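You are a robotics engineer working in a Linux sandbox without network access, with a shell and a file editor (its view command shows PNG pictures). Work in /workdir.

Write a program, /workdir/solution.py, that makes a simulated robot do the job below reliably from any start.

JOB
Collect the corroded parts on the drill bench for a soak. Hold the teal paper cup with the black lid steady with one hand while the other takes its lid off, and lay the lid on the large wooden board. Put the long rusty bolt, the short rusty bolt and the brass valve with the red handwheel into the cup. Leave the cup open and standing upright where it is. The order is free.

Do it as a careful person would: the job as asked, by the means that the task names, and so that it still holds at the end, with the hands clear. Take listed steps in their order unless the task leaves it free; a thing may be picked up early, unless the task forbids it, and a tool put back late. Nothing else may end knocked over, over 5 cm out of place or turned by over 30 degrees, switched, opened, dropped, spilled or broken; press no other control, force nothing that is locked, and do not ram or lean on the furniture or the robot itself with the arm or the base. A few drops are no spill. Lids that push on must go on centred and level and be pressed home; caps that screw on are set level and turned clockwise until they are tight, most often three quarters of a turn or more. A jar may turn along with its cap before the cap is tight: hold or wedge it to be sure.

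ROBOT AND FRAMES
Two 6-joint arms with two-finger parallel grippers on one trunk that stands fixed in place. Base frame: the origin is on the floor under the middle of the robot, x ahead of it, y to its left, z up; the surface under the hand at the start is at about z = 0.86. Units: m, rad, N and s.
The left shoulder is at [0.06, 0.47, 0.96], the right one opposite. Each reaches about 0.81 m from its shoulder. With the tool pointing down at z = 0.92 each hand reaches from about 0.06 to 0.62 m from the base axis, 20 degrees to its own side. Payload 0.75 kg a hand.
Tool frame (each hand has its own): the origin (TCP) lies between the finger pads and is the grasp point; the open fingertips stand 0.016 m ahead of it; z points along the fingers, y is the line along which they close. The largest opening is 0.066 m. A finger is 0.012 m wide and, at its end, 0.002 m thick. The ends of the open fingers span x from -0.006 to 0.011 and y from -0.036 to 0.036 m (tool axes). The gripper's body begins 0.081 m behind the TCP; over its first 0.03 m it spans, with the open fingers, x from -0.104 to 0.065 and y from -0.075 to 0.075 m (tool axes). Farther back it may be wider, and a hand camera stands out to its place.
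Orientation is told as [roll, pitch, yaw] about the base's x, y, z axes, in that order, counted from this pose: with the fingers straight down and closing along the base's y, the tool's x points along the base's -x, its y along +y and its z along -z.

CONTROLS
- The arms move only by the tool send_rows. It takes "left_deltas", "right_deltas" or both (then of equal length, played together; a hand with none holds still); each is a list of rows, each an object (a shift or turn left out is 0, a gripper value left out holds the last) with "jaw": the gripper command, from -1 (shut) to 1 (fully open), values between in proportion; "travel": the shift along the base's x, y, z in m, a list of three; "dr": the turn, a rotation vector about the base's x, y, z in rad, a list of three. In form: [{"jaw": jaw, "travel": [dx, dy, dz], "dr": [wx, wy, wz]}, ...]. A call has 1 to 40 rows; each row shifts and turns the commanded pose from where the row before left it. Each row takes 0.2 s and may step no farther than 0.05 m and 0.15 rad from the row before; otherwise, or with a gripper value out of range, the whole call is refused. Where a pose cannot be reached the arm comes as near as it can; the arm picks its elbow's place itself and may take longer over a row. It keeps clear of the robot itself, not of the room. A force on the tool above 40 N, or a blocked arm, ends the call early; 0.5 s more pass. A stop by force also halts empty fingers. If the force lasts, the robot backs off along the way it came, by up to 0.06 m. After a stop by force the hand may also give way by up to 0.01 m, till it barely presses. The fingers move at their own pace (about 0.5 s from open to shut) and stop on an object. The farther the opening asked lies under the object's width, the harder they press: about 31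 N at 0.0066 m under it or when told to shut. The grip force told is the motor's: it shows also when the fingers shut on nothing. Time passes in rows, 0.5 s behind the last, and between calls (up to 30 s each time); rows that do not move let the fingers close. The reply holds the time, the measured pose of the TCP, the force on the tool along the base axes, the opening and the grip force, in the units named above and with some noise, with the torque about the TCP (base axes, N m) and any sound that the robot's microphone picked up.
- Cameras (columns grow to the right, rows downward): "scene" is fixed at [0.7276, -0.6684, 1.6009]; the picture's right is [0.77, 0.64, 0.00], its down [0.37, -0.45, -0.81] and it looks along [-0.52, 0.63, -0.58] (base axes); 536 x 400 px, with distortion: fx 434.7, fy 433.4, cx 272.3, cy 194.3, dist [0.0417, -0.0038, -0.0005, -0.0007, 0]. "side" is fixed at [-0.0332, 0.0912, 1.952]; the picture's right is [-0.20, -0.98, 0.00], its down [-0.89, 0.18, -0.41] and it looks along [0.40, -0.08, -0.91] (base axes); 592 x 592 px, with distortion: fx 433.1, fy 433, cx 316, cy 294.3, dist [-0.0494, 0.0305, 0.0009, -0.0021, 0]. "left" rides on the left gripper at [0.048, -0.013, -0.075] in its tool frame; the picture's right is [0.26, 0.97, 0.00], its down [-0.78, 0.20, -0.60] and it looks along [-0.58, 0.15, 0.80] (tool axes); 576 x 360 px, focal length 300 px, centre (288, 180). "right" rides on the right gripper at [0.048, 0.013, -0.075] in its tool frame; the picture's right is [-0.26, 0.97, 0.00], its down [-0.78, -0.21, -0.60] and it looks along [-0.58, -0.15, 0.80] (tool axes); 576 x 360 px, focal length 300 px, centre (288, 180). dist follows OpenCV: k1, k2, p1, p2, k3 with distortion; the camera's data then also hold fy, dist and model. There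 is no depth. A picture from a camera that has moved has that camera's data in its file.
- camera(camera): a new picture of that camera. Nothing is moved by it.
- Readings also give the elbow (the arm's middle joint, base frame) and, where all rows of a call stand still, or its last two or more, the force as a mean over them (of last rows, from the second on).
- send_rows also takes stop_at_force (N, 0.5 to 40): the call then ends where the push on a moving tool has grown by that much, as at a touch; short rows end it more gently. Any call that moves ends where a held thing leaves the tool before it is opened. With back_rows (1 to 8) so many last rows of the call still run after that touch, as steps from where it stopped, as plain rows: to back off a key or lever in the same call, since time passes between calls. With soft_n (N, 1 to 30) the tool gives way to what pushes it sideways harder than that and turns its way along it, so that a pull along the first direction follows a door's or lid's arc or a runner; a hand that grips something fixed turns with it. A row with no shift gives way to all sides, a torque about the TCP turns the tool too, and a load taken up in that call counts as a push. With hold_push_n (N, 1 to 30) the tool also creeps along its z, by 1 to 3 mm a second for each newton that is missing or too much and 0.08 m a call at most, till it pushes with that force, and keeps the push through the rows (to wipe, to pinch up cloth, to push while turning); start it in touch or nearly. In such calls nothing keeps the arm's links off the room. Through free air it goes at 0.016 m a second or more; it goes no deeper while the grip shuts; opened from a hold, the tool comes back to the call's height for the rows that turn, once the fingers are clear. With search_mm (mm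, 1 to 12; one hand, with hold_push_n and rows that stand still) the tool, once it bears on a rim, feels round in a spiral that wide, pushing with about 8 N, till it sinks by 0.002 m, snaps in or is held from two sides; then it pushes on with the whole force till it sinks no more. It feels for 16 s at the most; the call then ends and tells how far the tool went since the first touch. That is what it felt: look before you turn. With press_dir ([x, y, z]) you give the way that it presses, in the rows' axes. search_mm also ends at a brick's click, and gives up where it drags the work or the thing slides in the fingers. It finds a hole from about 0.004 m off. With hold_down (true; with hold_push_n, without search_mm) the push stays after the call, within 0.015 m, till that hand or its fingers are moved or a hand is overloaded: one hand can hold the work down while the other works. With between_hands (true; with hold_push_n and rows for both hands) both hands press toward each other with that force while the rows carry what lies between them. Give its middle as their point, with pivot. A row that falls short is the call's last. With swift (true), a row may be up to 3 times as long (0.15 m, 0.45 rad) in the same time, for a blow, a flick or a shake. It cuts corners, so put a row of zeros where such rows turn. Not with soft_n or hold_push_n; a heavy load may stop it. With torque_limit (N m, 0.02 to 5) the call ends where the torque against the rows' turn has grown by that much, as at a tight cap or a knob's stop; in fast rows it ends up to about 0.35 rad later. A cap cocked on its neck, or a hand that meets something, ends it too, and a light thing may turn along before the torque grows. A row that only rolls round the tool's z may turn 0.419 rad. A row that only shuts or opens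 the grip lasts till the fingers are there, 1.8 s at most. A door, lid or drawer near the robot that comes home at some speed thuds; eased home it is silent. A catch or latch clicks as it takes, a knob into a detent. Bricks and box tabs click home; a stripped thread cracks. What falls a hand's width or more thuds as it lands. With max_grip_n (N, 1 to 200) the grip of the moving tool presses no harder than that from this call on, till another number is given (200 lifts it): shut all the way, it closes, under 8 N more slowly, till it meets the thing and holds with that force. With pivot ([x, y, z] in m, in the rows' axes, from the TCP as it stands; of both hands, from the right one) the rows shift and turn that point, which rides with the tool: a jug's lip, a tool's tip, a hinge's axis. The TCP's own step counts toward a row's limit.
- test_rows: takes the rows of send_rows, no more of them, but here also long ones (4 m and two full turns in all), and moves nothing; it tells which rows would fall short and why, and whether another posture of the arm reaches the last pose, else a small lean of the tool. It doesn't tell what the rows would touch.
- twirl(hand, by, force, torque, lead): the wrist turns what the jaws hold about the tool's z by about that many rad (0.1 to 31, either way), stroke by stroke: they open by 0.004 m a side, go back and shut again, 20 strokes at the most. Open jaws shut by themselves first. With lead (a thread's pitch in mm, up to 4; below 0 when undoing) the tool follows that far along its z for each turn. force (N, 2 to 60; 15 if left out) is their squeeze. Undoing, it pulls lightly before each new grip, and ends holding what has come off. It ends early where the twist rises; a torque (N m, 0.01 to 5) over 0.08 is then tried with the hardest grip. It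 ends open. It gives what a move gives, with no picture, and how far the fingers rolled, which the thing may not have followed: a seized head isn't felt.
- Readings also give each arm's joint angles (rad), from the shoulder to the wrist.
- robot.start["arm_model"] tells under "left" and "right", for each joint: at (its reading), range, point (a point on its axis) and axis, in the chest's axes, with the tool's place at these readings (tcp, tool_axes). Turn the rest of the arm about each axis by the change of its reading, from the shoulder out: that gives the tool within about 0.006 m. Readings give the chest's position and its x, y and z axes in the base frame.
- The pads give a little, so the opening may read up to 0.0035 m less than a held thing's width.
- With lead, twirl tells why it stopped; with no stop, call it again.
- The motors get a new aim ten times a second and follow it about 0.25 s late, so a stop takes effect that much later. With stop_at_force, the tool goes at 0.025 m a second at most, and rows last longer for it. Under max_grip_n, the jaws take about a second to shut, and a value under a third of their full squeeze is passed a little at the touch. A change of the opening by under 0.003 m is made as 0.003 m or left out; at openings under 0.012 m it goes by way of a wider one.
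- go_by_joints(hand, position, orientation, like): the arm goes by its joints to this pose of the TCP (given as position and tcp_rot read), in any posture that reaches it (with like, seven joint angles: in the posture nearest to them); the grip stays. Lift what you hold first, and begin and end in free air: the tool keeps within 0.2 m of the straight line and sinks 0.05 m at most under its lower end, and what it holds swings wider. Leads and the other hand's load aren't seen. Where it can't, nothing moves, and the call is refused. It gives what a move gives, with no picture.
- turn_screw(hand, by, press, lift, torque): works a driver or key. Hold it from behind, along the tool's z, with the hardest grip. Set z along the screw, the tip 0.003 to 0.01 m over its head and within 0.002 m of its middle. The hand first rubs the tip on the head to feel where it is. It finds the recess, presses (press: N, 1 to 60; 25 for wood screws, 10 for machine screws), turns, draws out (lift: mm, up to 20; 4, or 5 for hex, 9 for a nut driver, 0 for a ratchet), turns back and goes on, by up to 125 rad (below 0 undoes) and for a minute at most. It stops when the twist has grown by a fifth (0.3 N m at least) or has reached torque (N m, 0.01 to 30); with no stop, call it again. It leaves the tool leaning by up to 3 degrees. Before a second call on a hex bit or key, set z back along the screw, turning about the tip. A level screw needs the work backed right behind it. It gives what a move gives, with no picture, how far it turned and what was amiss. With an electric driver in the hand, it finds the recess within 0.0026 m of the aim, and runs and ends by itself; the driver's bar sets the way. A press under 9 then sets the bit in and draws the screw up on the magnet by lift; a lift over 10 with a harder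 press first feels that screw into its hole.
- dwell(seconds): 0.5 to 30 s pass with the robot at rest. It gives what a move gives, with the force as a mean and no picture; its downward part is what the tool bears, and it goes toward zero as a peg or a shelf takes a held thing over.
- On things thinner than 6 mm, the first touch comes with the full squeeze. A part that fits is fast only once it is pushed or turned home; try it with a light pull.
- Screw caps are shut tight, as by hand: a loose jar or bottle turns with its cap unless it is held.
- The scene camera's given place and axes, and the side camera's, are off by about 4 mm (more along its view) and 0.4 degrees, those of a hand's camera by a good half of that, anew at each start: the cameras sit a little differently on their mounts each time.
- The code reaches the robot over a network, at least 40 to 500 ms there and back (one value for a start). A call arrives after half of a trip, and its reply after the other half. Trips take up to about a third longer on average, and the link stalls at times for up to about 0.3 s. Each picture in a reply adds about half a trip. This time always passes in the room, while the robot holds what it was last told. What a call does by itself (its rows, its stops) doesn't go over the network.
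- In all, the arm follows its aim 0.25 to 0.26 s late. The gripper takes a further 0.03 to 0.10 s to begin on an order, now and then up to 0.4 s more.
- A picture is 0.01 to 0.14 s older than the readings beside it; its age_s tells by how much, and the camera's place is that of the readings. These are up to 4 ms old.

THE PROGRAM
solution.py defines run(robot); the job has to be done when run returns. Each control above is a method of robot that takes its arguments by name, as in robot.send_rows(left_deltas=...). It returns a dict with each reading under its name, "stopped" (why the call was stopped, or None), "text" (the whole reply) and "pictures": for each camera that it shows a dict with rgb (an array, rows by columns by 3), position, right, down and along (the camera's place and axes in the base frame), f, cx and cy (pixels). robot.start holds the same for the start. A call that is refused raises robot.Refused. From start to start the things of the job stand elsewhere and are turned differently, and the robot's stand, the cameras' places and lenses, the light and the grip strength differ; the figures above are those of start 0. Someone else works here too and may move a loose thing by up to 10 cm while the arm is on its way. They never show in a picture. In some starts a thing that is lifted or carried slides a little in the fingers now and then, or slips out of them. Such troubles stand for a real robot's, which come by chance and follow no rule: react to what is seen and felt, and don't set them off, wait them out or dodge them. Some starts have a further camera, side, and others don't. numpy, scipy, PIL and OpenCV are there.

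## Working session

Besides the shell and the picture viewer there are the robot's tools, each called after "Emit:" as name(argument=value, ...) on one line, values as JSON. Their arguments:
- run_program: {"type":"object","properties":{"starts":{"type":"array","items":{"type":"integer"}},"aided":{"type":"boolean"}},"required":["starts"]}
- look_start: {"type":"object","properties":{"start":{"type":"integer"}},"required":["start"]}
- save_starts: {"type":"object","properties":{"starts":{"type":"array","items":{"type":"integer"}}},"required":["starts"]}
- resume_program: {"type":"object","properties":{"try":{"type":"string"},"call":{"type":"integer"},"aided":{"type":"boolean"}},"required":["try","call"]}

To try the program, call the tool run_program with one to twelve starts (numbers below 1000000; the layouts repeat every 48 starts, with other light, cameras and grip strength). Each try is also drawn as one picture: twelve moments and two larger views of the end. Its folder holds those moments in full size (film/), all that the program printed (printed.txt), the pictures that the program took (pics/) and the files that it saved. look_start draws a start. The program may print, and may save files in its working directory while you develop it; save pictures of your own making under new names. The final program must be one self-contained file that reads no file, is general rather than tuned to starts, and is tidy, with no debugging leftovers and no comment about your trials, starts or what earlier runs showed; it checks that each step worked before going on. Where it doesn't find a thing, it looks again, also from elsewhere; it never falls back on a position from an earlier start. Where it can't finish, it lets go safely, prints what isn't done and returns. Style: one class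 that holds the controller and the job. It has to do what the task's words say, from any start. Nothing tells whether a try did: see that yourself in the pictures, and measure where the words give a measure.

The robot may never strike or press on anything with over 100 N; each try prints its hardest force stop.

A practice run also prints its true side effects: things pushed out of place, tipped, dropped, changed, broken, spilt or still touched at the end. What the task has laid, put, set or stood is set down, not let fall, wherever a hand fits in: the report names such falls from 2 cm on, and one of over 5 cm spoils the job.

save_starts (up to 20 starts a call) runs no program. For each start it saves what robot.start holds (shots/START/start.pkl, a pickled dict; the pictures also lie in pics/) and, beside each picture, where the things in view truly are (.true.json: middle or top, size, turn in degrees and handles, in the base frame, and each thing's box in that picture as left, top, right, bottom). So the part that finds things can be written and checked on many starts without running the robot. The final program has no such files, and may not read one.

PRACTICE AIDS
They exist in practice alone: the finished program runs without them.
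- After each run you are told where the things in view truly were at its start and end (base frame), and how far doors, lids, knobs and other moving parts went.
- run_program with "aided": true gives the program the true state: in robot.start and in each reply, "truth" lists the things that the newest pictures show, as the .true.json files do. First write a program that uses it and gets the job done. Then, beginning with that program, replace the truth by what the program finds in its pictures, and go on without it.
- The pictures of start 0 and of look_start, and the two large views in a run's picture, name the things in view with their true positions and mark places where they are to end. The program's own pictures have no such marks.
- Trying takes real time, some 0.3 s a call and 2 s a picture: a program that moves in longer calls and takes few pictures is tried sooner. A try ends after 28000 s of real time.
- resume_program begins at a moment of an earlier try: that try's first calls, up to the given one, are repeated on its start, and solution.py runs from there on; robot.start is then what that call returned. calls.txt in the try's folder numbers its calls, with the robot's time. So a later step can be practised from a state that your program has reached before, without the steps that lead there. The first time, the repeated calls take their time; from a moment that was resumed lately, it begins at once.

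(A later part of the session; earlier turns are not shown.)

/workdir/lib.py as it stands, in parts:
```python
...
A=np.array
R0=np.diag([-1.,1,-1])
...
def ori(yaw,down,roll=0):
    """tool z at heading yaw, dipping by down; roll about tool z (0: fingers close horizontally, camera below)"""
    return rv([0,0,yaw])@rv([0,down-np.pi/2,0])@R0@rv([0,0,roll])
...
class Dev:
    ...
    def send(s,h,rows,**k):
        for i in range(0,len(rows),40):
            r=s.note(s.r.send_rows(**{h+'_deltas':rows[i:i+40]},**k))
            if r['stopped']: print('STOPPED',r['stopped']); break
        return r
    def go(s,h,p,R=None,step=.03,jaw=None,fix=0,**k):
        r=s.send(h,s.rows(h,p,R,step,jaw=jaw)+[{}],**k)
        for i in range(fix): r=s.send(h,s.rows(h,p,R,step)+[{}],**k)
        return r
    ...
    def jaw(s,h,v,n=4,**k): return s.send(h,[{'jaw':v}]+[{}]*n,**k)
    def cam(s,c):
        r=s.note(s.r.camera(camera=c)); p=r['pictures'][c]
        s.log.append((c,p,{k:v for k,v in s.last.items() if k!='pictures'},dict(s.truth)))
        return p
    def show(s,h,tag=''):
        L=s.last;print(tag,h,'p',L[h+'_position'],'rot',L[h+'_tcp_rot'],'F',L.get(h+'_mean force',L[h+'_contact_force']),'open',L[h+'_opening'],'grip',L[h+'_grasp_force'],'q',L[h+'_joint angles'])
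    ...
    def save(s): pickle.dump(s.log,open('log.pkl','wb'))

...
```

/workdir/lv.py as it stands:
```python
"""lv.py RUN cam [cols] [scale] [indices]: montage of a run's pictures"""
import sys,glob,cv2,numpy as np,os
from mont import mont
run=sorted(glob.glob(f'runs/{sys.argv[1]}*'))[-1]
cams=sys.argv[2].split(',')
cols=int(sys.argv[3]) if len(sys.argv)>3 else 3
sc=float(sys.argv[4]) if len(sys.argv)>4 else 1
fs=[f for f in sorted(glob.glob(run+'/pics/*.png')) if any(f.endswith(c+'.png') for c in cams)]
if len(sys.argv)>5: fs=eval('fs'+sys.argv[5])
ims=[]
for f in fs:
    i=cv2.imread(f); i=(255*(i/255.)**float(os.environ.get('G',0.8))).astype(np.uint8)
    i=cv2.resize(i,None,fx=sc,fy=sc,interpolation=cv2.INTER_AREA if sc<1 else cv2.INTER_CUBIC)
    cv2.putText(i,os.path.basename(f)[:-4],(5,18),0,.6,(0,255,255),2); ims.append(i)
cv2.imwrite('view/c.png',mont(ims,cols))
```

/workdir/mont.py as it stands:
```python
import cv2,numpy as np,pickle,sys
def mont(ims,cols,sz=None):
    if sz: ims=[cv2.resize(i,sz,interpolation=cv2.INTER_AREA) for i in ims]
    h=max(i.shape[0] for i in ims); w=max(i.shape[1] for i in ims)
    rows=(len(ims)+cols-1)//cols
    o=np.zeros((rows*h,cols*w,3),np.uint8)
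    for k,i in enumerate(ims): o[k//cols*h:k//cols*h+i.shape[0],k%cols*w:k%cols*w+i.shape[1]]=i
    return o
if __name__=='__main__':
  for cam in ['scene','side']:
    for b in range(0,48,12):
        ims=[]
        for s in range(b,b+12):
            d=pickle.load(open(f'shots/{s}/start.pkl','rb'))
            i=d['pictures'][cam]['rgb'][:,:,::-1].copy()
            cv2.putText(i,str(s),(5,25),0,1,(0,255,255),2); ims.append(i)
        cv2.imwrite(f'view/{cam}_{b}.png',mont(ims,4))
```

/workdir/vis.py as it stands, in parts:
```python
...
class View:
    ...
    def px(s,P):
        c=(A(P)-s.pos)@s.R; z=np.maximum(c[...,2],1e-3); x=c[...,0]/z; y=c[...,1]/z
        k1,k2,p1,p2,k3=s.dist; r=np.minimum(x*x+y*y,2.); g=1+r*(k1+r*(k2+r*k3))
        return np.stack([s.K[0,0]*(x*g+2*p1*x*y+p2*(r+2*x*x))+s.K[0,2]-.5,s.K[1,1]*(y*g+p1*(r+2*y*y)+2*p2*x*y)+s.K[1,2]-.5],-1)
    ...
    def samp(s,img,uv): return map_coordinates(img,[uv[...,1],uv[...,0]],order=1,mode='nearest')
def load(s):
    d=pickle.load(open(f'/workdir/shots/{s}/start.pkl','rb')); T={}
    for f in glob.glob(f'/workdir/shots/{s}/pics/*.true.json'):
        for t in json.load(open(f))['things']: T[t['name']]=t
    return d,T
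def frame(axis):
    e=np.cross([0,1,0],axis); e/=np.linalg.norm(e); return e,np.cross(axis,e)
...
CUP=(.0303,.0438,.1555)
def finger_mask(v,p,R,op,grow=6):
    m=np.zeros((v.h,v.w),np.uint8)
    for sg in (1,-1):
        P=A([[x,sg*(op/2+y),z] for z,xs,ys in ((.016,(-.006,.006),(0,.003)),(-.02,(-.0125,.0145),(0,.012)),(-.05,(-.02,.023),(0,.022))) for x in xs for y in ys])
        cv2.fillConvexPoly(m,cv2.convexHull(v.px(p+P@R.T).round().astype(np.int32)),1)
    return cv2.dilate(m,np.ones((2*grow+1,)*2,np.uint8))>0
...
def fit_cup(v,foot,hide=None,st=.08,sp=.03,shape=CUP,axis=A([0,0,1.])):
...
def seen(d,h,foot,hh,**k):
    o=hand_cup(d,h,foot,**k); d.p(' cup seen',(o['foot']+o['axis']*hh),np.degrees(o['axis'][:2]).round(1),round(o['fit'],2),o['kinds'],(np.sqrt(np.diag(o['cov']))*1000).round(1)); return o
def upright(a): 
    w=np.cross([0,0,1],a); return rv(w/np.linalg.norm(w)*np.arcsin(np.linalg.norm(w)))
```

View /workdir/view/c.png

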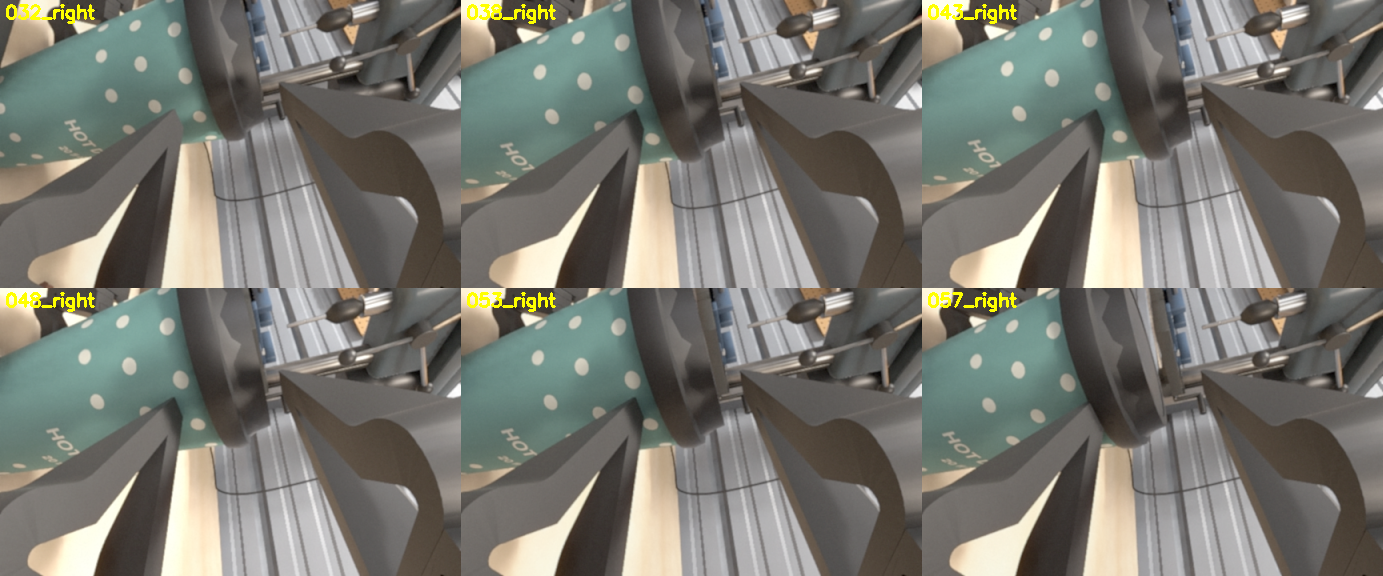

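```bash
cd /workdir; cat runs/009*/calls.txt | tail -3; cat > solution.py <<'E'
import sys; sys.path.insert(0,'/workdir')
from vis import *
def run(robot):
    d=Dev(robot); d.cam('side'); h='right'
    for i in range(12):
        d.send(h,[{'travel':[0,0,.003]},{},{}]); d.show(h); d.p('     L',d.last['left_position'],d.last['left_mean force'])
        if i%2==1: d.cam(h)
    d.save()
E
```

```text
47 55.5 s camera
48 56.9 s send_rows
49 58.3 s send_rows
```

Emit:
resume_program(try="009_start2", call=49, aided=true)

```text
start 2: the program ran to its end; ended at 76 s after 19 calls; force stops 0; side effects: coffee cup is still touched; picture: runs/010_start2/film.png
truly, at the start (base frame, m): paper coffee cup middle [0.338, 0.06, 0.941], turned 4.0 degrees; long rusty bolt middle [0.328, -0.134, 0.868], turned 96.0 degrees; short rusty bolt middle [0.433, -0.069, 0.868], turned 150.0 degrees; tarnished brass valve middle [0.464, -0.221, 0.888], turned -88.0 degrees; drill vise screw middle [0.453, 0.355, 1.07], turned to -0.0 degrees (shut 0.0, open 2520.0); drill vise jaw middle [0.53, 0.355, 1.069], slid to -0.0 (shut 0.0, open 0.028); drill press switch middle [0.52, 0.355, 1.331], turned to -0.0 degrees (shut 0.0, open 50.0); drill press chuck middle [0.585, 0.355, 1.212], turned to 0.0 degrees (shut 0.0, open 360.0); drill press table middle [0.59, 0.355, 1.041], slid to 0.06 (shut 0.0, open 0.08); drill press quill middle [0.585, 0.355, 1.303], slid to -0.0 (shut 0.0, open 0.07); pine block middle [0.55, -0.37, 0.875], turned 0.0 degrees; drill press feed lever middle [0.62, 0.269, 1.33], turned to -0.0 degrees (shut 0.0, open 160.0); cup lid middle [0.338, 0.06, 1.032], turned 4.0 degrees
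truly, at the end (base frame, m): paper coffee cup middle [0.344, 0.057, 0.943], turned 9.0 degrees; long rusty bolt middle [0.328, -0.134, 0.868], turned 96.0 degrees; short rusty bolt middle [0.433, -0.069, 0.868], turned 150.0 degrees; tarnished brass valve middle [0.464, -0.221, 0.888], turned -88.0 degrees; cup lid middle [0.343, 0.07, 1.031], turned 14.0 degrees; spring clamp handle middle [0.33, -0.205, 0.712], turned to -0.2 degrees (shut -28.0, open 14.0); spring clamp middle [0.296, -0.205, 0.711], turned 0.0 degrees; drill vise screw middle [0.453, 0.355, 1.07], turned to -0.0 degrees (shut 0.0, open 2520.0); drill vise jaw middle [0.53, 0.355, 1.069], slid to -0.0 (shut 0.0, open 0.028); drill press table middle [0.59, 0.355, 1.041], slid to 0.06 (shut 0.0, open 0.08); oak board middle [0.65, -0.2, 0.875], turned 0.0 degrees; spring clamp handle middle [0.33, -0.33, 0.712], turned to -0.2 degrees (shut -28.0, open 14.0); spring clamp middle [0.296, -0.33, 0.711], turned 0.0 degrees; drill press chuck middle [0.585, 0.355, 1.212], turned to 0.0 degrees (shut 0.0, open 360.0)
truly, parts that move: drill vise screw turns from 0 (shut) to 2520 (open) degrees: -0 at the start, -0 to -0 on the way, -0 at the end; drill vise jaw slides from 0 (shut) to 28 (open) mm: -0 at the start, -0 to -0 on the way, -0 at the end; drill press switch turns from 0 (shut) to 50 (open) degrees: -0 at the start, -0 to -0 on the way, -0 at the end; drill press chuck turns from 0 (shut) to 360 (open) degrees: 0 at the start, 0 to 0 on the way, 0 at the end; drill press table slides from 0 (shut) to 80 (open) mm: 60 at the start, 60 to 60 on the way, 60 at the end; drill press quill slides from 0 (shut) to 70 (open) mm: -0 at the start, -0 to -0 on the way, -0 at the end; drill press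 feed lever turns from 0 (shut) to 160 (open) degrees: -0 at the start, -0 to -0 on the way, -0 at the end; spring clamp handle turns from -28 (shut) to 14 (open) degrees: -0.2 at the start, -0.2 to -0.2 on the way, -0.2 at the end
```

```bash
cd /workdir; cat runs/010*/log.txt;  G=0.7 python3 lv.py 010 right 3 .8 '[-6:]'
```

```text
 r [ 0.3414 -0.0004  1.0552] z [ 0.47  0.88 -0.02] F [  1.  -1. -12.] op 0.0443 0.5 pap[345,58,943]y9t4 cup[344,64,1034]y9t4
     L [0.3253, 0.0649, 0.8954] [0.37, 1.89, 3.19]
 r [ 0.3413 -0.0001  1.0557] z [ 0.47  0.88 -0.02] F [  1.   1. -14.] op 0.0445 2.2 pap[345,58,943]y9t4 cup[344,64,1034]y9t4
     L [0.3253, 0.0649, 0.8955] [0.35, 1.64, 2.97]
  NOTE ['heard: pop']
 r [ 0.3412 -0.0003  1.0659] z [ 0.47  0.88 -0.01] F [  1.   1. -10.] op 0.044 0.1 pap[344,57,943]y9t4 cup[344,65,1039]y10t12
     L [0.325, 0.0647, 0.8954] [0.19, 1.07, 2.42]
 r [0.3413 0.     1.069 ] z [ 0.47  0.88 -0.01] F [  1.   1. -11.] op 0.044 0.0 pap[344,57,943]y9t4 cup[341,67,1039]y13t15
     L [0.3249, 0.0646, 0.8953] [-0.02, 1.22, 2.52]
 r [0.3416 0.0008 1.0719] z [ 0.47  0.88 -0.01] F [  0.   1. -11.] op 0.044 0.1 pap[344,57,943]y9t4 cup[342,68,1040]y13t17
     L [0.3248, 0.0646, 0.8953] [-0.12, 0.66, 2.43]
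 r [0.3419 0.0008 1.0742] z [ 0.47  0.88 -0.01] F [  1.   1. -11.] op 0.044 0.0 pap[344,57,943]y9t4 cup[342,68,1041]y13t19
     L [0.3247, 0.0645, 0.8953] [0.06, 1.03, 2.61]
 r [0.342  0.0011 1.0776] z [ 0.47  0.88 -0.01] F [  1.   1. -11.] op 0.044 0.1 pap[344,57,943]y9t3 cup[342,69,1043]y13t21
     L [0.3247, 0.0645, 0.8953] [-0.09, 0.88, 2.52]
 r [0.3419 0.0014 1.0802] z [ 0.47  0.88 -0.01] F [  0.   1. -10.] op 0.044 0.1 pap[344,57,943]y9t3 cup[343,69,1044]y12t23
     L [0.3247, 0.0645, 0.8952] [0.14, 1.01, 2.44]
 r [0.3417 0.0013 1.0837] z [ 0.47  0.88 -0.01] F [ -1.   2. -10.] op 0.044 0.1 pap[344,57,943]y9t3 cup[343,71,1031]y14t3
     L [0.3246, 0.0644, 0.8952] [0.2, 0.87, 2.6]
 r [0.3417 0.0014 1.0862] z [ 0.47  0.88 -0.01] F [  1.   1. -11.] op 0.044 0.1 pap[344,57,943]y9t3 cup[343,71,1031]y14t3
     L [0.3246, 0.0644, 0.8952] [-0.09, 0.34, 2.6]
 r [0.3418 0.0007 1.0893] z [ 0.47  0.88 -0.01] F [  0.   1. -10.] op 0.044 0.0 pap[344,57,943]y9t3 cup[343,70,1031]y14t3
     L [0.3245, 0.0644, 0.8951] [-0.43, 0.8, 2.47]
 r [0.342  0.001  1.0918] z [ 0.47  0.88 -0.01] F [  1.   2. -10.] op 0.044 0.0 pap[344,57,943]y9t3 cup[343,70,1031]y14t3
     L [0.3245, 0.0643, 0.8951] [-0.39, 0.54, 2.1]
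```

View /workdir/view/c.png

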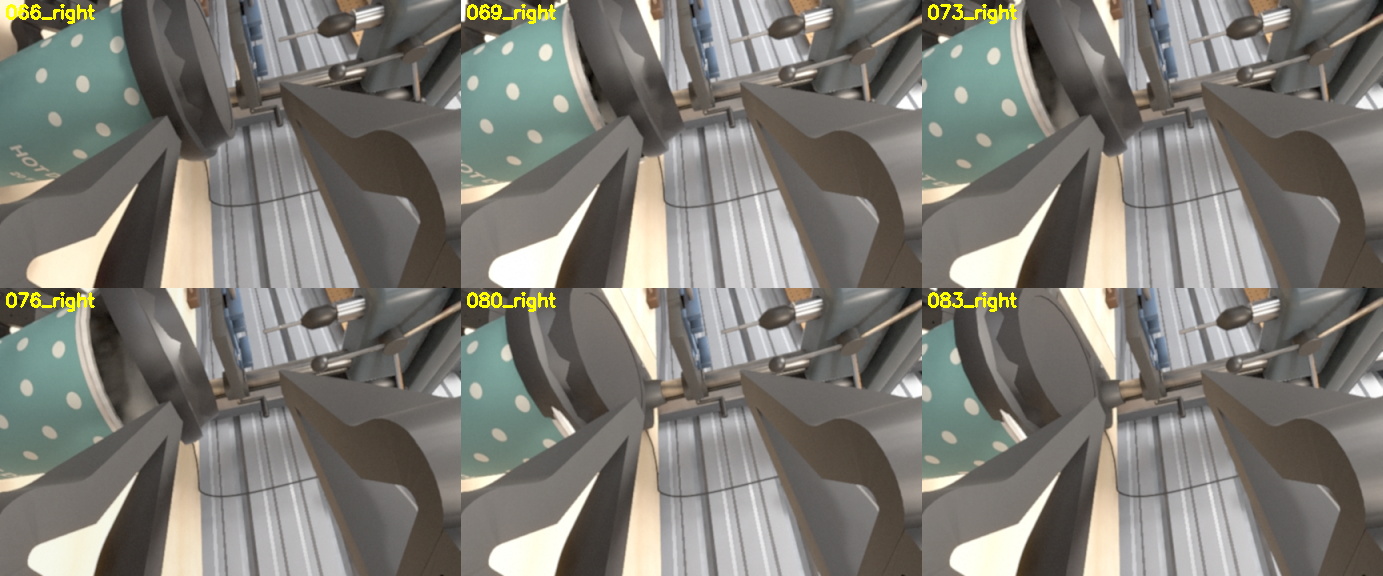

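```bash
cd /workdir; cat > solution.py <<'E'
import sys; sys.path.insert(0,'/workdir')
from vis import *
def run(robot):
    d=Dev(robot); d.cam('side'); H=CUP[2]
    foot=A(d.truth['paper coffee cup']['centre']); foot[2]=.863
    h='right'
    yaw=np.arctan2(foot[1]+.47,foot[0]-.06); u=A([np.cos(yaw),np.sin(yaw),0])
    a=np.radians(15); R=ori(yaw,a,0)
    d.jgo(h,foot-u*.13+[0,0,.16],R); d.show(h)
    o=seen(d,h,foot,H)
    def at(r,z):
        E=upright(o['axis']); return o['foot']+o['axis']*(H+z)-E@u*r-E@R[:,2]*.016,E@R
    d.go(h,*at(.07,.011),fix=1); d.show(h)
    o=seen(d,h,o['foot'],H)
    d.go(h,*at(.048,.011),step=.005,fix=1); d.show(h)
    o=seen(d,h,o['foot'],H)
    for r in (.042,.037,.034,.032,.030):
        d.go(h,*at(r,.011),step=.005); d.show(h,r); d.p('     ',at(r,.011)[0])
    d.cam(h)
    for f in (5,10,20):
        d.jaw(h,-1,6,max_grip_n=f); d.show(h); d.cam(h)
        if d.last['right_opening']<.03: break
    else:
      for i in range(8):
        d.send(h,[{'travel':[0,0,.006]},{},{}]); d.show(h)
        if i%3==1: d.cam(h)
    d.save()
E
```

```text
(no output)
```

Emit:
resume_program(try="008_start2", call=16, aided=true)

```text
start 2: the program ran to its end; ended at 44 s after 19 calls; force stops 0; side effects: coffee cup is still touched; picture: runs/011_start2/film.png
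truly, at the start (base frame, m): paper coffee cup middle [0.338, 0.06, 0.941], turned 4.0 degrees; long rusty bolt middle [0.328, -0.134, 0.868], turned 96.0 degrees; short rusty bolt middle [0.433, -0.069, 0.868], turned 150.0 degrees; tarnished brass valve middle [0.464, -0.221, 0.888], turned -88.0 degrees; drill vise screw middle [0.453, 0.355, 1.07], turned to -0.0 degrees (shut 0.0, open 2520.0); drill vise jaw middle [0.53, 0.355, 1.069], slid to -0.0 (shut 0.0, open 0.028); drill press switch middle [0.52, 0.355, 1.331], turned to -0.0 degrees (shut 0.0, open 50.0); drill press chuck middle [0.585, 0.355, 1.212], turned to 0.0 degrees (shut 0.0, open 360.0); drill press table middle [0.59, 0.355, 1.041], slid to 0.06 (shut 0.0, open 0.08); drill press quill middle [0.585, 0.355, 1.303], slid to -0.0 (shut 0.0, open 0.07); pine block middle [0.55, -0.37, 0.875], turned 0.0 degrees; drill press feed lever middle [0.62, 0.269, 1.33], turned to -0.0 degrees (shut 0.0, open 160.0); cup lid middle [0.338, 0.06, 1.032], turned 4.0 degrees
truly, at the end (base frame, m): paper coffee cup middle [0.347, 0.06, 0.944], turned 12.0 degrees; long rusty bolt middle [0.328, -0.134, 0.868], turned 96.0 degrees; short rusty bolt middle [0.433, -0.069, 0.868], turned 150.0 degrees; tarnished brass valve middle [0.464, -0.221, 0.888], turned -88.0 degrees; cup lid middle [0.351, 0.072, 1.034], turned 12.0 degrees; spring clamp handle middle [0.33, -0.205, 0.712], turned to -0.2 degrees (shut -28.0, open 14.0); spring clamp middle [0.296, -0.205, 0.711], turned 0.0 degrees; drill vise screw middle [0.453, 0.355, 1.07], turned to -0.0 degrees (shut 0.0, open 2520.0); drill vise jaw middle [0.53, 0.355, 1.069], slid to -0.0 (shut 0.0, open 0.028); drill press table middle [0.59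, 0.355, 1.041], slid to 0.06 (shut 0.0, open 0.08); oak board middle [0.65, -0.2, 0.875], turned 0.0 degrees; spring clamp handle middle [0.33, -0.33, 0.712], turned to -0.2 degrees (shut -28.0, open 14.0); spring clamp middle [0.296, -0.33, 0.711], turned 0.0 degrees
truly, parts that move: drill vise screw turns from 0 (shut) to 2520 (open) degrees: -0 at the start, -0 to -0 on the way, -0 at the end; drill vise jaw slides from 0 (shut) to 28 (open) mm: -0 at the start, -0 to -0 on the way, -0 at the end; drill press switch turns from 0 (shut) to 50 (open) degrees: -0 at the start, -0 to -0 on the way, -0 at the end; drill press chuck turns from 0 (shut) to 360 (open) degrees: 0 at the start, 0 to 0 on the way, 0 at the end; drill press table slides from 0 (shut) to 80 (open) mm: 60 at the start, 60 to 60 on the way, 60 at the end; drill press quill slides from 0 (shut) to 70 (open) mm: -0 at the start, -0 to -0 on the way, -0 at the end; drill press feed lever turns from 0 (shut) to 160 (open) degrees: -0 at the start, -0 to -0 on the way, -0 at the end; spring clamp handle turns from -28 (shut) to 14 (open) degrees: -0.2 at the start, -0.2 to -0.2 on the way, -0.2 at the end
```

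```bash
cd /workdir; cat runs/011*/log.txt;  G=0.7 python3 lv.py 011 right 3 .7 '[-6:]'
```

```text
 r [ 0.2828 -0.0589  1.0219] z [ 0.46  0.85 -0.27] F [2. 0. 8.] op 0.066 0.0 pap[343,56,942]y8t1 cup[344,57,1032]y8t1
 cup seen [0.3625 0.0431 1.0203] [ 4.4 -2.3] 0.77 [146   0  64] [ 0.6  0.6  0.5 13.  15.1]
 r [ 0.323  -0.0321  1.0299] z [ 0.44  0.86 -0.27] F [-2. -4. -1.] op 0.066 0.0 pap[343,56,942]y8t1 cup[345,57,1032]y8t1
 cup seen [0.3621 0.0475 1.0244] [ 3.7 -4.3] 0.73 [118   0  88] [ 0.7  0.8  0.7 12.6 15.9]
 r [ 0.333  -0.0091  1.0371] z [ 0.44  0.87 -0.22] F [ -7. -11.   2.] op 0.066 0.1 pap[343,55,942]y8t1 cup[345,56,1032]y8t1
 cup seen [0.3614 0.0487 1.0228] [ 4.8 -2.1] 0.65 [66  0 61] [ 0.8  1.2  0.7 12.  21. ]
0.042 r [ 0.335  -0.0025  1.0394] z [ 0.44  0.86 -0.26] F [ -7. -13.  -0.] op 0.066 0.1 pap[343,55,942]y8t1 cup[345,56,1032]y8t1
      [ 0.3355 -0.0025  1.0383]
0.037 r [0.3366 0.0026 1.0396] z [ 0.43  0.86 -0.26] F [ -7. -12.  -1.] op 0.066 0.1 pap[343,55,942]y8t1 cup[345,56,1032]y8t1
      [0.3378 0.0019 1.0383]
0.034 r [0.3393 0.006  1.0392] z [ 0.44  0.86 -0.27] F [ -8. -14.  -0.] op 0.066 0.1 pap[344,56,942]y9t2 cup[346,58,1033]y8t2
      [0.3393 0.0046 1.0382]
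0.032 r [0.3392 0.0069 1.0389] z [ 0.43  0.86 -0.26] F [-4. -7.  4.] op 0.066 0.1 pap[344,56,942]y9t2 cup[346,58,1033]y9t2
      [0.3402 0.0063 1.0382]
0.03 r [0.341 0.008 1.039] z [ 0.44  0.86 -0.26] F [ -8. -15.   1.] op 0.066 0.1 pap[345,57,942]y9t2 cup[347,60,1033]y9t2
      [0.3411 0.0081 1.0382]
 r [0.3418 0.0085 1.0389] z [ 0.44  0.86 -0.26] F [ -7. -11.   2.] op 0.0343 1.5 pap[351,60,944]y13t7 cup[357,69,1034]y13t7
 r [0.3412 0.0091 1.0364] z [ 0.43  0.86 -0.27] F [-5. -7.  2.] op 0.0 22.1 pap[347,60,944]y12t8 cup[351,72,1034]y12t8
```

View /workdir/view/c.png

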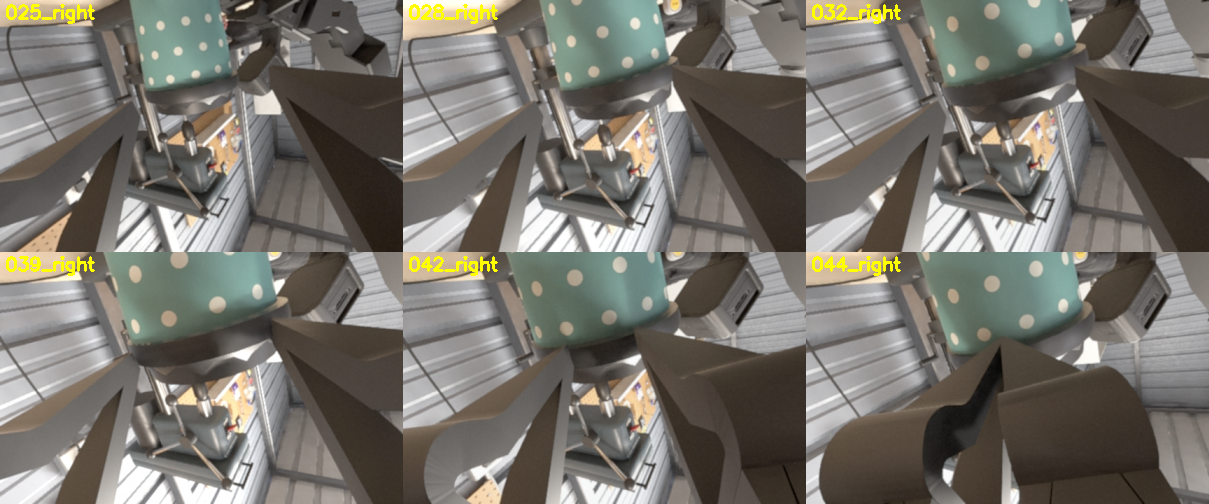

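```bash
cd /workdir; cat > solution.py <<'E'
import sys; sys.path.insert(0,'/workdir')
from vis import *
def run(robot):
    d=Dev(robot); d.cam('side'); H=CUP[2]
    foot=A(d.truth['paper coffee cup']['centre']); foot[2]=.863
    h='right'
    yaw=np.arctan2(foot[1]+.47,foot[0]-.06); u=A([np.cos(yaw),np.sin(yaw),0])
    a=np.radians(18); R=ori(yaw,a,np.pi/2); op=.046
    d.jaw(h,op/.033-1)
    d.jgo(h,foot-u*.13+[0,0,.19],R); d.show(h)
    o=seen(d,h,foot,H)
    def at(r,z=.0055):
        # lower fingertip at (r,z) once the jaws are 0.016 apart
        E=upright(o['axis']); Q=E@R; up=Q[:,1]*np.sign(Q[2,1])
        return o['foot']+o['axis']*(H+z)-E@u*r-Q[:,2]*.016+up*.008,Q
    d.go(h,*at(.075),fix=1); d.show(h)
    o=seen(d,h,o['foot'],H)
    d.go(h,*at(.057),step=.005,fix=1); d.show(h)
    o=seen(d,h,o['foot'],H)
    for r in (.05,.045,.041):
        d.go(h,*at(r),step=.005); d.show(h,r); d.p('     ',at(r)[0])
    d.cam(h)
    for f in (5,15):
        d.jaw(h,-1,6,max_grip_n=f); d.show(h); d.cam(h)
        if d.last['right_opening']<.005: break
    else:
      for i in range(10):
        d.send(h,[{'travel':[0,0,.005]},{},{}]); d.show(h); d.p('     L',d.last['left_position'],d.last['left_mean force'])
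        if i%3==1: d.cam(h)
    d.save()
E
```

```text
(no output)
```

Emit:
resume_program(try="008_start2", call=16, aided=true)

```text
start 2: the program ran to its end; ended at 42 s after 16 calls; force stops 0; side effects: coffee cup is still touched; coffee cup/cap is still touched; picture: runs/012_start2/film.png
truly, at the start (base frame, m): paper coffee cup middle [0.338, 0.06, 0.941], turned 4.0 degrees; long rusty bolt middle [0.328, -0.134, 0.868], turned 96.0 degrees; short rusty bolt middle [0.433, -0.069, 0.868], turned 150.0 degrees; tarnished brass valve middle [0.464, -0.221, 0.888], turned -88.0 degrees; drill vise screw middle [0.453, 0.355, 1.07], turned to -0.0 degrees (shut 0.0, open 2520.0); drill vise jaw middle [0.53, 0.355, 1.069], slid to -0.0 (shut 0.0, open 0.028); drill press switch middle [0.52, 0.355, 1.331], turned to -0.0 degrees (shut 0.0, open 50.0); drill press chuck middle [0.585, 0.355, 1.212], turned to 0.0 degrees (shut 0.0, open 360.0); drill press table middle [0.59, 0.355, 1.041], slid to 0.06 (shut 0.0, open 0.08); drill press quill middle [0.585, 0.355, 1.303], slid to -0.0 (shut 0.0, open 0.07); pine block middle [0.55, -0.37, 0.875], turned 0.0 degrees; drill press feed lever middle [0.62, 0.269, 1.33], turned to -0.0 degrees (shut 0.0, open 160.0); cup lid middle [0.338, 0.06, 1.032], turned 4.0 degrees
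truly, at the end (base frame, m): paper coffee cup middle [0.343, 0.056, 0.942], turned 9.0 degrees; long rusty bolt middle [0.328, -0.134, 0.868], turned 96.0 degrees; short rusty bolt middle [0.433, -0.069, 0.868], turned 150.0 degrees; tarnished brass valve middle [0.464, -0.221, 0.888], turned -88.0 degrees; cup lid middle [0.344, 0.059, 1.033], turned 9.0 degrees; spring clamp handle middle [0.33, -0.205, 0.712], turned to -0.2 degrees (shut -28.0, open 14.0); spring clamp middle [0.296, -0.205, 0.711], turned 0.0 degrees; drill vise screw middle [0.453, 0.355, 1.07], turned to -0.0 degrees (shut 0.0, open 2520.0); drill vise jaw middle [0.53, 0.355, 1.069], slid to -0.0 (shut 0.0, open 0.028); drill press table middle [0.59, 0.355, 1.041], slid to 0.06 (shut 0.0, open 0.08); oak board middle [0.65, -0.2, 0.875], turned 0.0 degrees; spring clamp handle middle [0.33, -0.33, 0.712], turned to -0.2 degrees (shut -28.0, open 14.0); spring clamp middle [0.296, -0.33, 0.711], turned 0.0 degrees
truly, parts that move: drill vise screw turns from 0 (shut) to 2520 (open) degrees: -0 at the start, -0 to -0 on the way, -0 at the end; drill vise jaw slides from 0 (shut) to 28 (open) mm: -0 at the start, -0 to -0 on the way, -0 at the end; drill press switch turns from 0 (shut) to 50 (open) degrees: -0 at the start, -0 to -0 on the way, -0 at the end; drill press chuck turns from 0 (shut) to 360 (open) degrees: 0 at the start, 0 to 0 on the way, 0 at the end; drill press table slides from 0 (shut) to 80 (open) mm: 60 at the start, 60 to 60 on the way, 60 at the end; drill press quill slides from 0 (shut) to 70 (open) mm: -0 at the start, -0 to -0 on the way, -0 at the end; drill press feed lever turns from 0 (shut) to 160 (open) degrees: -0 at the start, -0 to -0 on the way, -0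 at the end; spring clamp handle turns from -28 (shut) to 14 (open) degrees: -0.2 at the start, -0.2 to -0.2 on the way, -0.2 at the end
```

```bash
cd /workdir; cat runs/012*/log.txt;  G=0.7 python3 lv.py 012 right 3 .7 '[-6:]'
```

```text
 r [ 0.2821 -0.0593  1.0517] z [ 0.45  0.83 -0.32] F [ 1. -1.  6.] op 0.046 0.1 pap[343,55,942]y8t1 cup[344,56,1032]y8t1
 cup seen [0.3568 0.0426 1.0219] [ 2.8 -3.2] 0.84 [171  72  87] [0.5 0.5 0.6 4.1 4.1]
 r [ 0.3158 -0.036   1.0379] z [ 0.44  0.85 -0.28] F [ -7. -11.   0.] op 0.046 0.1 pap[343,55,942]y8t1 cup[345,56,1032]y8t1
 cup seen [0.3577 0.0437 1.0238] [ 2.7 -3.4] 0.78 [98 72 94] [0.4 0.6 0.6 4.7 3.4]
 r [ 0.3265 -0.0183  1.0385] z [ 0.44  0.85 -0.28] F [-4. -8. -1.] op 0.046 0.1 pap[343,55,942]y8t1 cup[345,56,1032]y8t1
 cup seen [0.3561 0.0429 1.0244] [ 2.4 -3.4] 0.75 [ 91  81 104] [0.8 1.3 1.5 6.5 8.2]
0.05 r [ 0.3268 -0.014   1.0428] z [ 0.44  0.86 -0.28] F [ -5. -13.  -0.] op 0.046 0.0 pap[343,55,942]y8t1 cup[345,56,1032]y8t1
      [ 0.3271 -0.0134  1.0404]
0.045 r [ 0.3292 -0.0083  1.0404] z [ 0.44  0.86 -0.28] F [ -6. -12.  -1.] op 0.046 0.0 pap[343,55,942]y8t1 cup[345,56,1032]y8t1
      [ 0.3294 -0.009   1.0405]
0.041 r [ 0.3302 -0.0049  1.0394] z [ 0.43  0.86 -0.28] F [ -8. -11.  -0.] op 0.046 0.1 pap[343,55,942]y8t1 cup[345,56,1032]y8t1
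      [ 0.3313 -0.0054  1.0407]
 r [ 0.3311 -0.0043  1.0391] z [ 0.43  0.86 -0.28] F [-5. -7.  1.] op 0.0 24.2 pap[343,56,942]y9t2 cup[344,59,1033]y9t2
```

View /workdir/view/c.png

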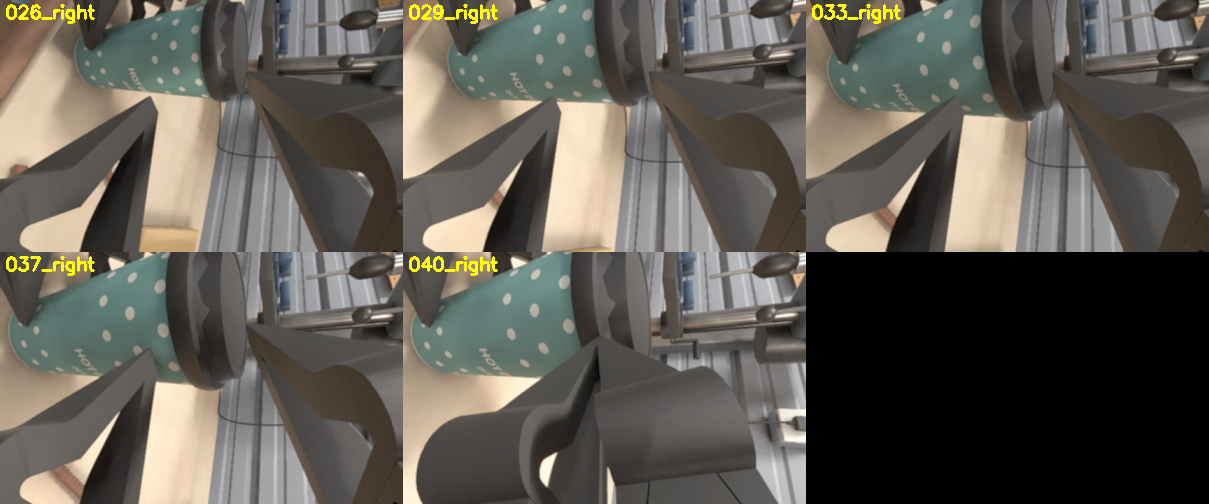

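```bash
cd /workdir; cat > fing.py <<'E'
from vis import *
# median image lines of the finger edges (right hand; the left is mirrored)
L0={'Lout':((178,148),(120,180)),'Lin':((196,175),(182,260)),'Rout':((405,95),(490,101)),'Rin':((402,132),(450,220))}
SG={'Lout':1,'Lin':-1,'Rout':-1,'Rin':1}
res={k:[] for k in L0}
for h in ['right','left']:
  for s in range(48):
    d,_=load(s); v=View(d['pictures'][h]); g=np.log(v.rgb.astype(np.float32).max(2)+25)
    if h=='left': g=g[:,::-1].copy()
    for k,(a,b) in L0.items():
        a,b=A(a,float),A(b,float); t=(b-a)/np.linalg.norm(b-a); n=A([-t[1],t[0]])*SG[k]
        u=np.linspace(0,1,30); p=a+u[:,None]*(b-a); o=np.arange(-22,22.1,.25)
        pr=v.samp(g,p[:,None]+o[None,:,None]*n); lin=np.exp(pr); gr=pr[:,8:]-pr[:,:-8]; j=gr.argmax(1); ok=gr.max(1)>.5
        if ok.sum()<20: continue
        e=[]
        for i in range(30):
            lo,hi=max(j[i]-8,0),min(j[i]+16,len(o)-1); w=np.maximum(np.diff(lin[i,lo:hi+1]),0)**2+1e-9; e.append((w*(o[lo:hi]+.125)).sum()/w.sum())
        e=A(e); c=np.polyfit(u[ok],e[ok],1); r=e-np.polyval(c,u)
        if np.std(r[ok])<.5: res[k].append((c[1],c[0]+c[1],np.std(r[ok])))
d,_=load(0); Rc=A([[-.2588,.9659,0],[-.7765,-.2081,-.5948],[-.5745,-.1539,.8039]]).T
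R0s=[];P0s=[]
for s in range(48):
    d,_=load(s); v=View(d['pictures']['right']); p=A(d['right_position']); R=Rot.from_euler('xyz',d['right_tcp_rot']).as_matrix()@R0
    R0s.append(R.T@v.R);P0s.append(R.T@(v.pos-p))
print(np.mean(R0s,0).T,np.mean(P0s,0),np.std(P0s,0))
Rc=np.mean(R0s,0);pc=np.mean(P0s,0)
for k,(a,b) in L0.items():
    a,b=A(a,float),A(b,float); t=(b-a)/np.linalg.norm(b-a); n=A([-t[1],t[0]])*SG[k]; r=A(res[k]); m=r.mean(0)
    print(k,len(r),m,r.std(0))
    for q in (a+m[0]*n,b+m[1]*n):
        ray=Rc@A([(q[0]+.5-288)/300.1,(q[1]+.5-180)/300.1,1]); sg=-1 if k[0]=='L' else 1
        print('   ',q,[ (pc+ray*(sg*y-pc[1])/ray[1]).round(4) for y in (.033,.034,.036,.040,.044)])
E
python3 fing.py
```

```text
[[-0.256   0.9667  0.0001]
 [-0.7758 -0.2054 -0.5966]
 [-0.5767 -0.1528  0.8025]] [ 0.0476  0.0127 -0.0747] [0.0004 0.0004 0.0002]
Lout 76 [5.5529 6.2711 0.0869] [5.2196 6.2877 0.0354]
    [175.3175 143.138 ] [array([ 0.0115, -0.033 ,  0.007 ]), array([ 0.0107, -0.034 ,  0.0087]), array([ 0.0091, -0.036 ,  0.0123]), array([ 0.0059, -0.04  ,  0.0195]), array([ 0.0028, -0.044 ,  0.0266])]
    [116.9706 174.5092] [array([ 0.0203, -0.033 , -0.0216]), array([ 0.0197, -0.034 , -0.0205]), array([ 0.0185, -0.036 , -0.0181]), array([ 0.0161, -0.04  , -0.0135]), array([ 0.0137, -0.044 , -0.0088])]
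Lin 54 [ 1.6045 -1.3672  0.1313] [5.1864 6.08   0.0874]
    [197.5831 175.2608] [array([-0.0032, -0.033 ,  0.0096]), array([-0.0043, -0.034 ,  0.0114]), array([-0.0066, -0.036 ,  0.0151]), array([-0.011 , -0.04  ,  0.0225]), array([-0.0155, -0.044 ,  0.0299])]
    [180.651  259.7778] [array([-0.0098, -0.033 , -0.0215]), array([-0.011 , -0.034 , -0.0204]), array([-0.0135, -0.036 , -0.018 ]), array([-0.0186, -0.04  , -0.0134]), array([-0.0236, -0.044 , -0.0087])]
Rout 85 [6.8372 6.9796 0.1326] [5.5091 7.4364 0.0429]
    [405.4814  88.1798] [array([ 0.0167,  0.033 , -0.0058]), array([ 0.0152,  0.034 , -0.0024]), array([0.0121, 0.036 , 0.0044]), array([0.006, 0.04 , 0.018]), array([-0.0001,  0.044 ,  0.0316])]
    [490.4915  94.0378] [array([ 0.0284,  0.033 , -0.0395]), array([ 0.0275,  0.034 , -0.0377]), array([ 0.0256,  0.036 , -0.0342]), array([ 0.0218,  0.04  , -0.0273]), array([ 0.018 ,  0.044 , -0.0203])]
Rin 75 [7.521  8.5627 0.0939] [5.2507 6.39   0.0304]
    [395.3973 135.6015] [array([-0.0025,  0.033 ,  0.0056]), array([-0.005 ,  0.034 ,  0.0096]), array([-0.01  ,  0.036 ,  0.0175]), array([-0.0198,  0.04  ,  0.0333]), array([-0.0297,  0.044 ,  0.0492])]
    [442.4829 224.1002] [array([-0.0054,  0.033 , -0.0289]), array([-0.008 ,  0.034 , -0.0266]), array([-0.0132,  0.036 , -0.0221]), array([-0.0236,  0.04  , -0.013 ]), array([-0.0341,  0.044 , -0.004 ])]
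```

```bash
cd /workdir; cat > fing2.py <<'E'
from vis import *
RC=A([[-0.256,0.9667,0.0001],[-0.7758,-0.2054,-0.5966],[-0.5767,-0.1528,0.8025]]).T; PC=A([0.0476,0.0127,-0.0747])
# (u0,v0,y0),(u1,v1,y1),side
L=A([[175.3,143.1,-.0385,117,174.5,-.044,1],[197.6,175.3,-.0345,180.7,259.8,-.0355,-1],[405.5,88.2,.0385,490.5,94,.044,-1],[395.4,135.6,.0345,442.5,224.1,.0355,1]])
def geom(L):
    N=[];J=[];Z=[]
    for l in L:
        a,b=l[:2],l[3:5]; t=(b-a)/np.linalg.norm(b-a); n=A([-t[1],t[0]])*l[6]; N.append(n)
        for q in (l[:3],l[3:6]):
            c=A([(q[0]+.5-288)/300.1,(q[1]+.5-180)/300.1,1]); z=(q[2]-PC[1])/(RC@c)[1]; Z.append(z)
            J.append(-300.1/z*A([n[0],n[1],-n@c[:2]]))
    return A(N),A(J),A(Z)
def measure(rgb,h,L):
    g=np.log(rgb.astype(np.float32).max(2)+25)
    if h=='left': g=g[:,::-1]
    out=np.full((4,2),np.nan); N,_,_=geom(L)
    for k,l in enumerate(L):
        a,b,n=l[:2],l[3:5],N[k]; u=np.linspace(0,1,30); p=a+u[:,None]*(b-a); o=np.arange(-22,22.1,.25); uv=p[:,None]+o[None,:,None]*n
        pr=map_coordinates(g,[uv[...,1],uv[...,0]],order=1); lin=np.exp(pr); gr=pr[:,8:]-pr[:,:-8]; j=gr.argmax(1); ok=gr.max(1)>.5
        if ok.sum()<20: continue
        w=np.maximum(np.diff(lin),0)**2*(np.abs(np.arange(len(o)-1)-j[:,None]-4)<12)+1e-12; e=(w*(o[:-1]+.125)).sum(1)/w.sum(1)
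        c=np.polyfit(u[ok],e[ok],1); r=e-np.polyval(c,u)
        if np.std(r[ok])<.4: out[k]=c[1],c[0]+c[1]
    return out.ravel()
def solve(m,J):
    ok=np.isfinite(m); H=J[ok].T@J[ok]/.7**2+np.eye(3)/.0025**2; t=np.linalg.solve(H,J[ok].T@m[ok]/.7**2); return t,m-J@t
if __name__=='__main__':
  pics=[(h,load(s)[0]['pictures'][h]['rgb']) for h in ('right','left') for s in range(48)]
  for it in range(4):
    N,J,Z=geom(L); M=A([measure(r,h,L) for h,r in pics]); S=[solve(m,J) for m in M]; T=A([s[0] for s in S]); Rr=A([s[1] for s in S])
    full=np.isfinite(M).sum(1)>=6
    good=full&(np.nanmax(np.abs(np.nan_to_num(Rr)),1)<3)
    upd=np.nanmedian(Rr[good],0)+J@T[good].mean(0)
    print(full.sum(),good.sum(),T[good].mean(0)*1000,T[good].std(0)*1000,np.nanstd(Rr[good],0).round(2),upd.round(2))
    L[:,:2]+=upd[0::2,None]*N; L[:,3:5]+=upd[1::2,None]*N
  print(L.round(4).tolist(),Z)
  print(T[2]*1000,T[50]*1000,M[2],Rr[2])
E
python3 fing2.py
```

```text
60 60 [ 0.1988 -0.2082  0.419 ] [1.3312 1.3422 2.6597] [0.46 0.41 0.28 0.17 0.53 0.64 0.43 0.19] [ 0.06  0.21 -0.75 -0.93 -0.14 -0.55  0.42  0.43]
60 60 [-0.0028 -0.0264  0.0687] [1.3297 1.3506 2.6556] [0.46 0.41 0.27 0.17 0.53 0.64 0.44 0.19] [ 0.01 -0.   -0.   -0.   -0.01  0.   -0.02 -0.03]
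60 60 [-0.0011 -0.0214  0.0519] [1.3294 1.3515 2.6552] [0.46 0.41 0.28 0.17 0.53 0.64 0.44 0.19] [ 0.   -0.    0.    0.    0.    0.   -0.   -0.01]
60 60 [-0.0003 -0.0216  0.0517] [1.3293 1.3516 2.6554] [0.46 0.41 0.28 0.17 0.53 0.64 0.44 0.19] [ 0. -0.  0.  0.  0.  0. -0. -0.]
[[175.2652, 143.0354, -0.0385, 116.9043, 174.3223, -0.044, 1.0], [196.8664, 175.1533, -0.0345, 179.7917, 259.6183, -0.0355, -1.0], [405.4898, 88.3484, 0.0385, 490.4627, 94.5464, 0.044, -1.0], [395.05, 135.7863, 0.0345, 442.1537, 224.2843, 0.0355, 1.0]] [0.1046 0.0811 0.1068 0.0869 0.0891 0.056  0.0975 0.0724]
[-0.1735 -1.6901 -0.1665] [ 0.0219 -1.4983 -0.4966] [-5.3745 -6.6344  1.2694  1.7843 -6.2776 -8.1927  2.4275  3.0503] [-0.7312 -0.6474 -0.2887 -0.1311 -0.455   1.0719  0.258   0.1301]
```

```bash
cd /workdir; cat > t2.py <<'E'
from vis import *
from mont import mont
ims=[]
foot=A([.357,.043,.868])
for c,pic,L,T in pickle.load(open(glob.glob('runs/012*')[0]+'/log.pkl','rb')):
    if c!='right': continue
    v=View(pic); p=A(L[c+'_position']); R=Rot.from_euler('xyz',L[c+'_tcp_rot']).as_matrix()@R0; op=L[c+'_opening']
    fm=finger_mask(v,p,R,op); o=fit_cup(v,foot,fm)
    top=o['foot']+o['axis']*CUP[2]; tip=p+R[:,2]*.016-top
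    print(top,'tip h',tip@o['axis'],'r',np.linalg.norm(np.cross(tip,o['axis'])),o['fit'])
    k=3;i=cv2.resize((255*(v.rgb[...,::-1]/255)**.7).astype(np.uint8),None,fx=k,fy=k,interpolation=cv2.INTER_CUBIC)
    def dot(q,col): cv2.circle(i,tuple(((q+.5)*k).round().astype(int)),2,col,-1)
    for q in o['pts']: dot(q,(0,0,255))
    e,f=frame(o['axis'])
    for r,z,col in ((.046,.011,(0,255,0)),(.040,.0215,(255,255,0))):
        for a in np.arange(0,6.28,.1): dot(v.px(top+o['axis']*z+r*(np.cos(a)*e+np.sin(a)*f)),col)
    for x in (-.006,.006):
        for y in (-1,1): dot(v.px(p+R@[x,y*op/2,.016]),(0,255,255))
    ims.append(i[:700,270:1250])
cv2.imwrite('view/c.png',cv2.resize(mont([ims[1],ims[2],ims[3],ims[4]],2),None,fx=.8,fy=.8,interpolation=cv2.INTER_AREA))
E
python3 t2.py
```

```text
[0.3568 0.0426 1.0219] tip h 0.026451052150192514 r 0.1109329669279535 0.8396946564885496
[0.3577 0.0437 1.0238] tip h 0.011943509948791304 r 0.07431288707172541 0.7787610619469026
[0.356  0.0427 1.0245] tip h 0.011446227889962914 r 0.05203757039029014 0.7506775067750677
[0.3566 0.0443 1.023 ] tip h 0.013070220670159626 r 0.0401541079024946 0.7321937321937322
[0.3571 0.0488 1.0226] tip h 0.012062118192181271 r 0.043744424515145354 0.7713498622589532
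```

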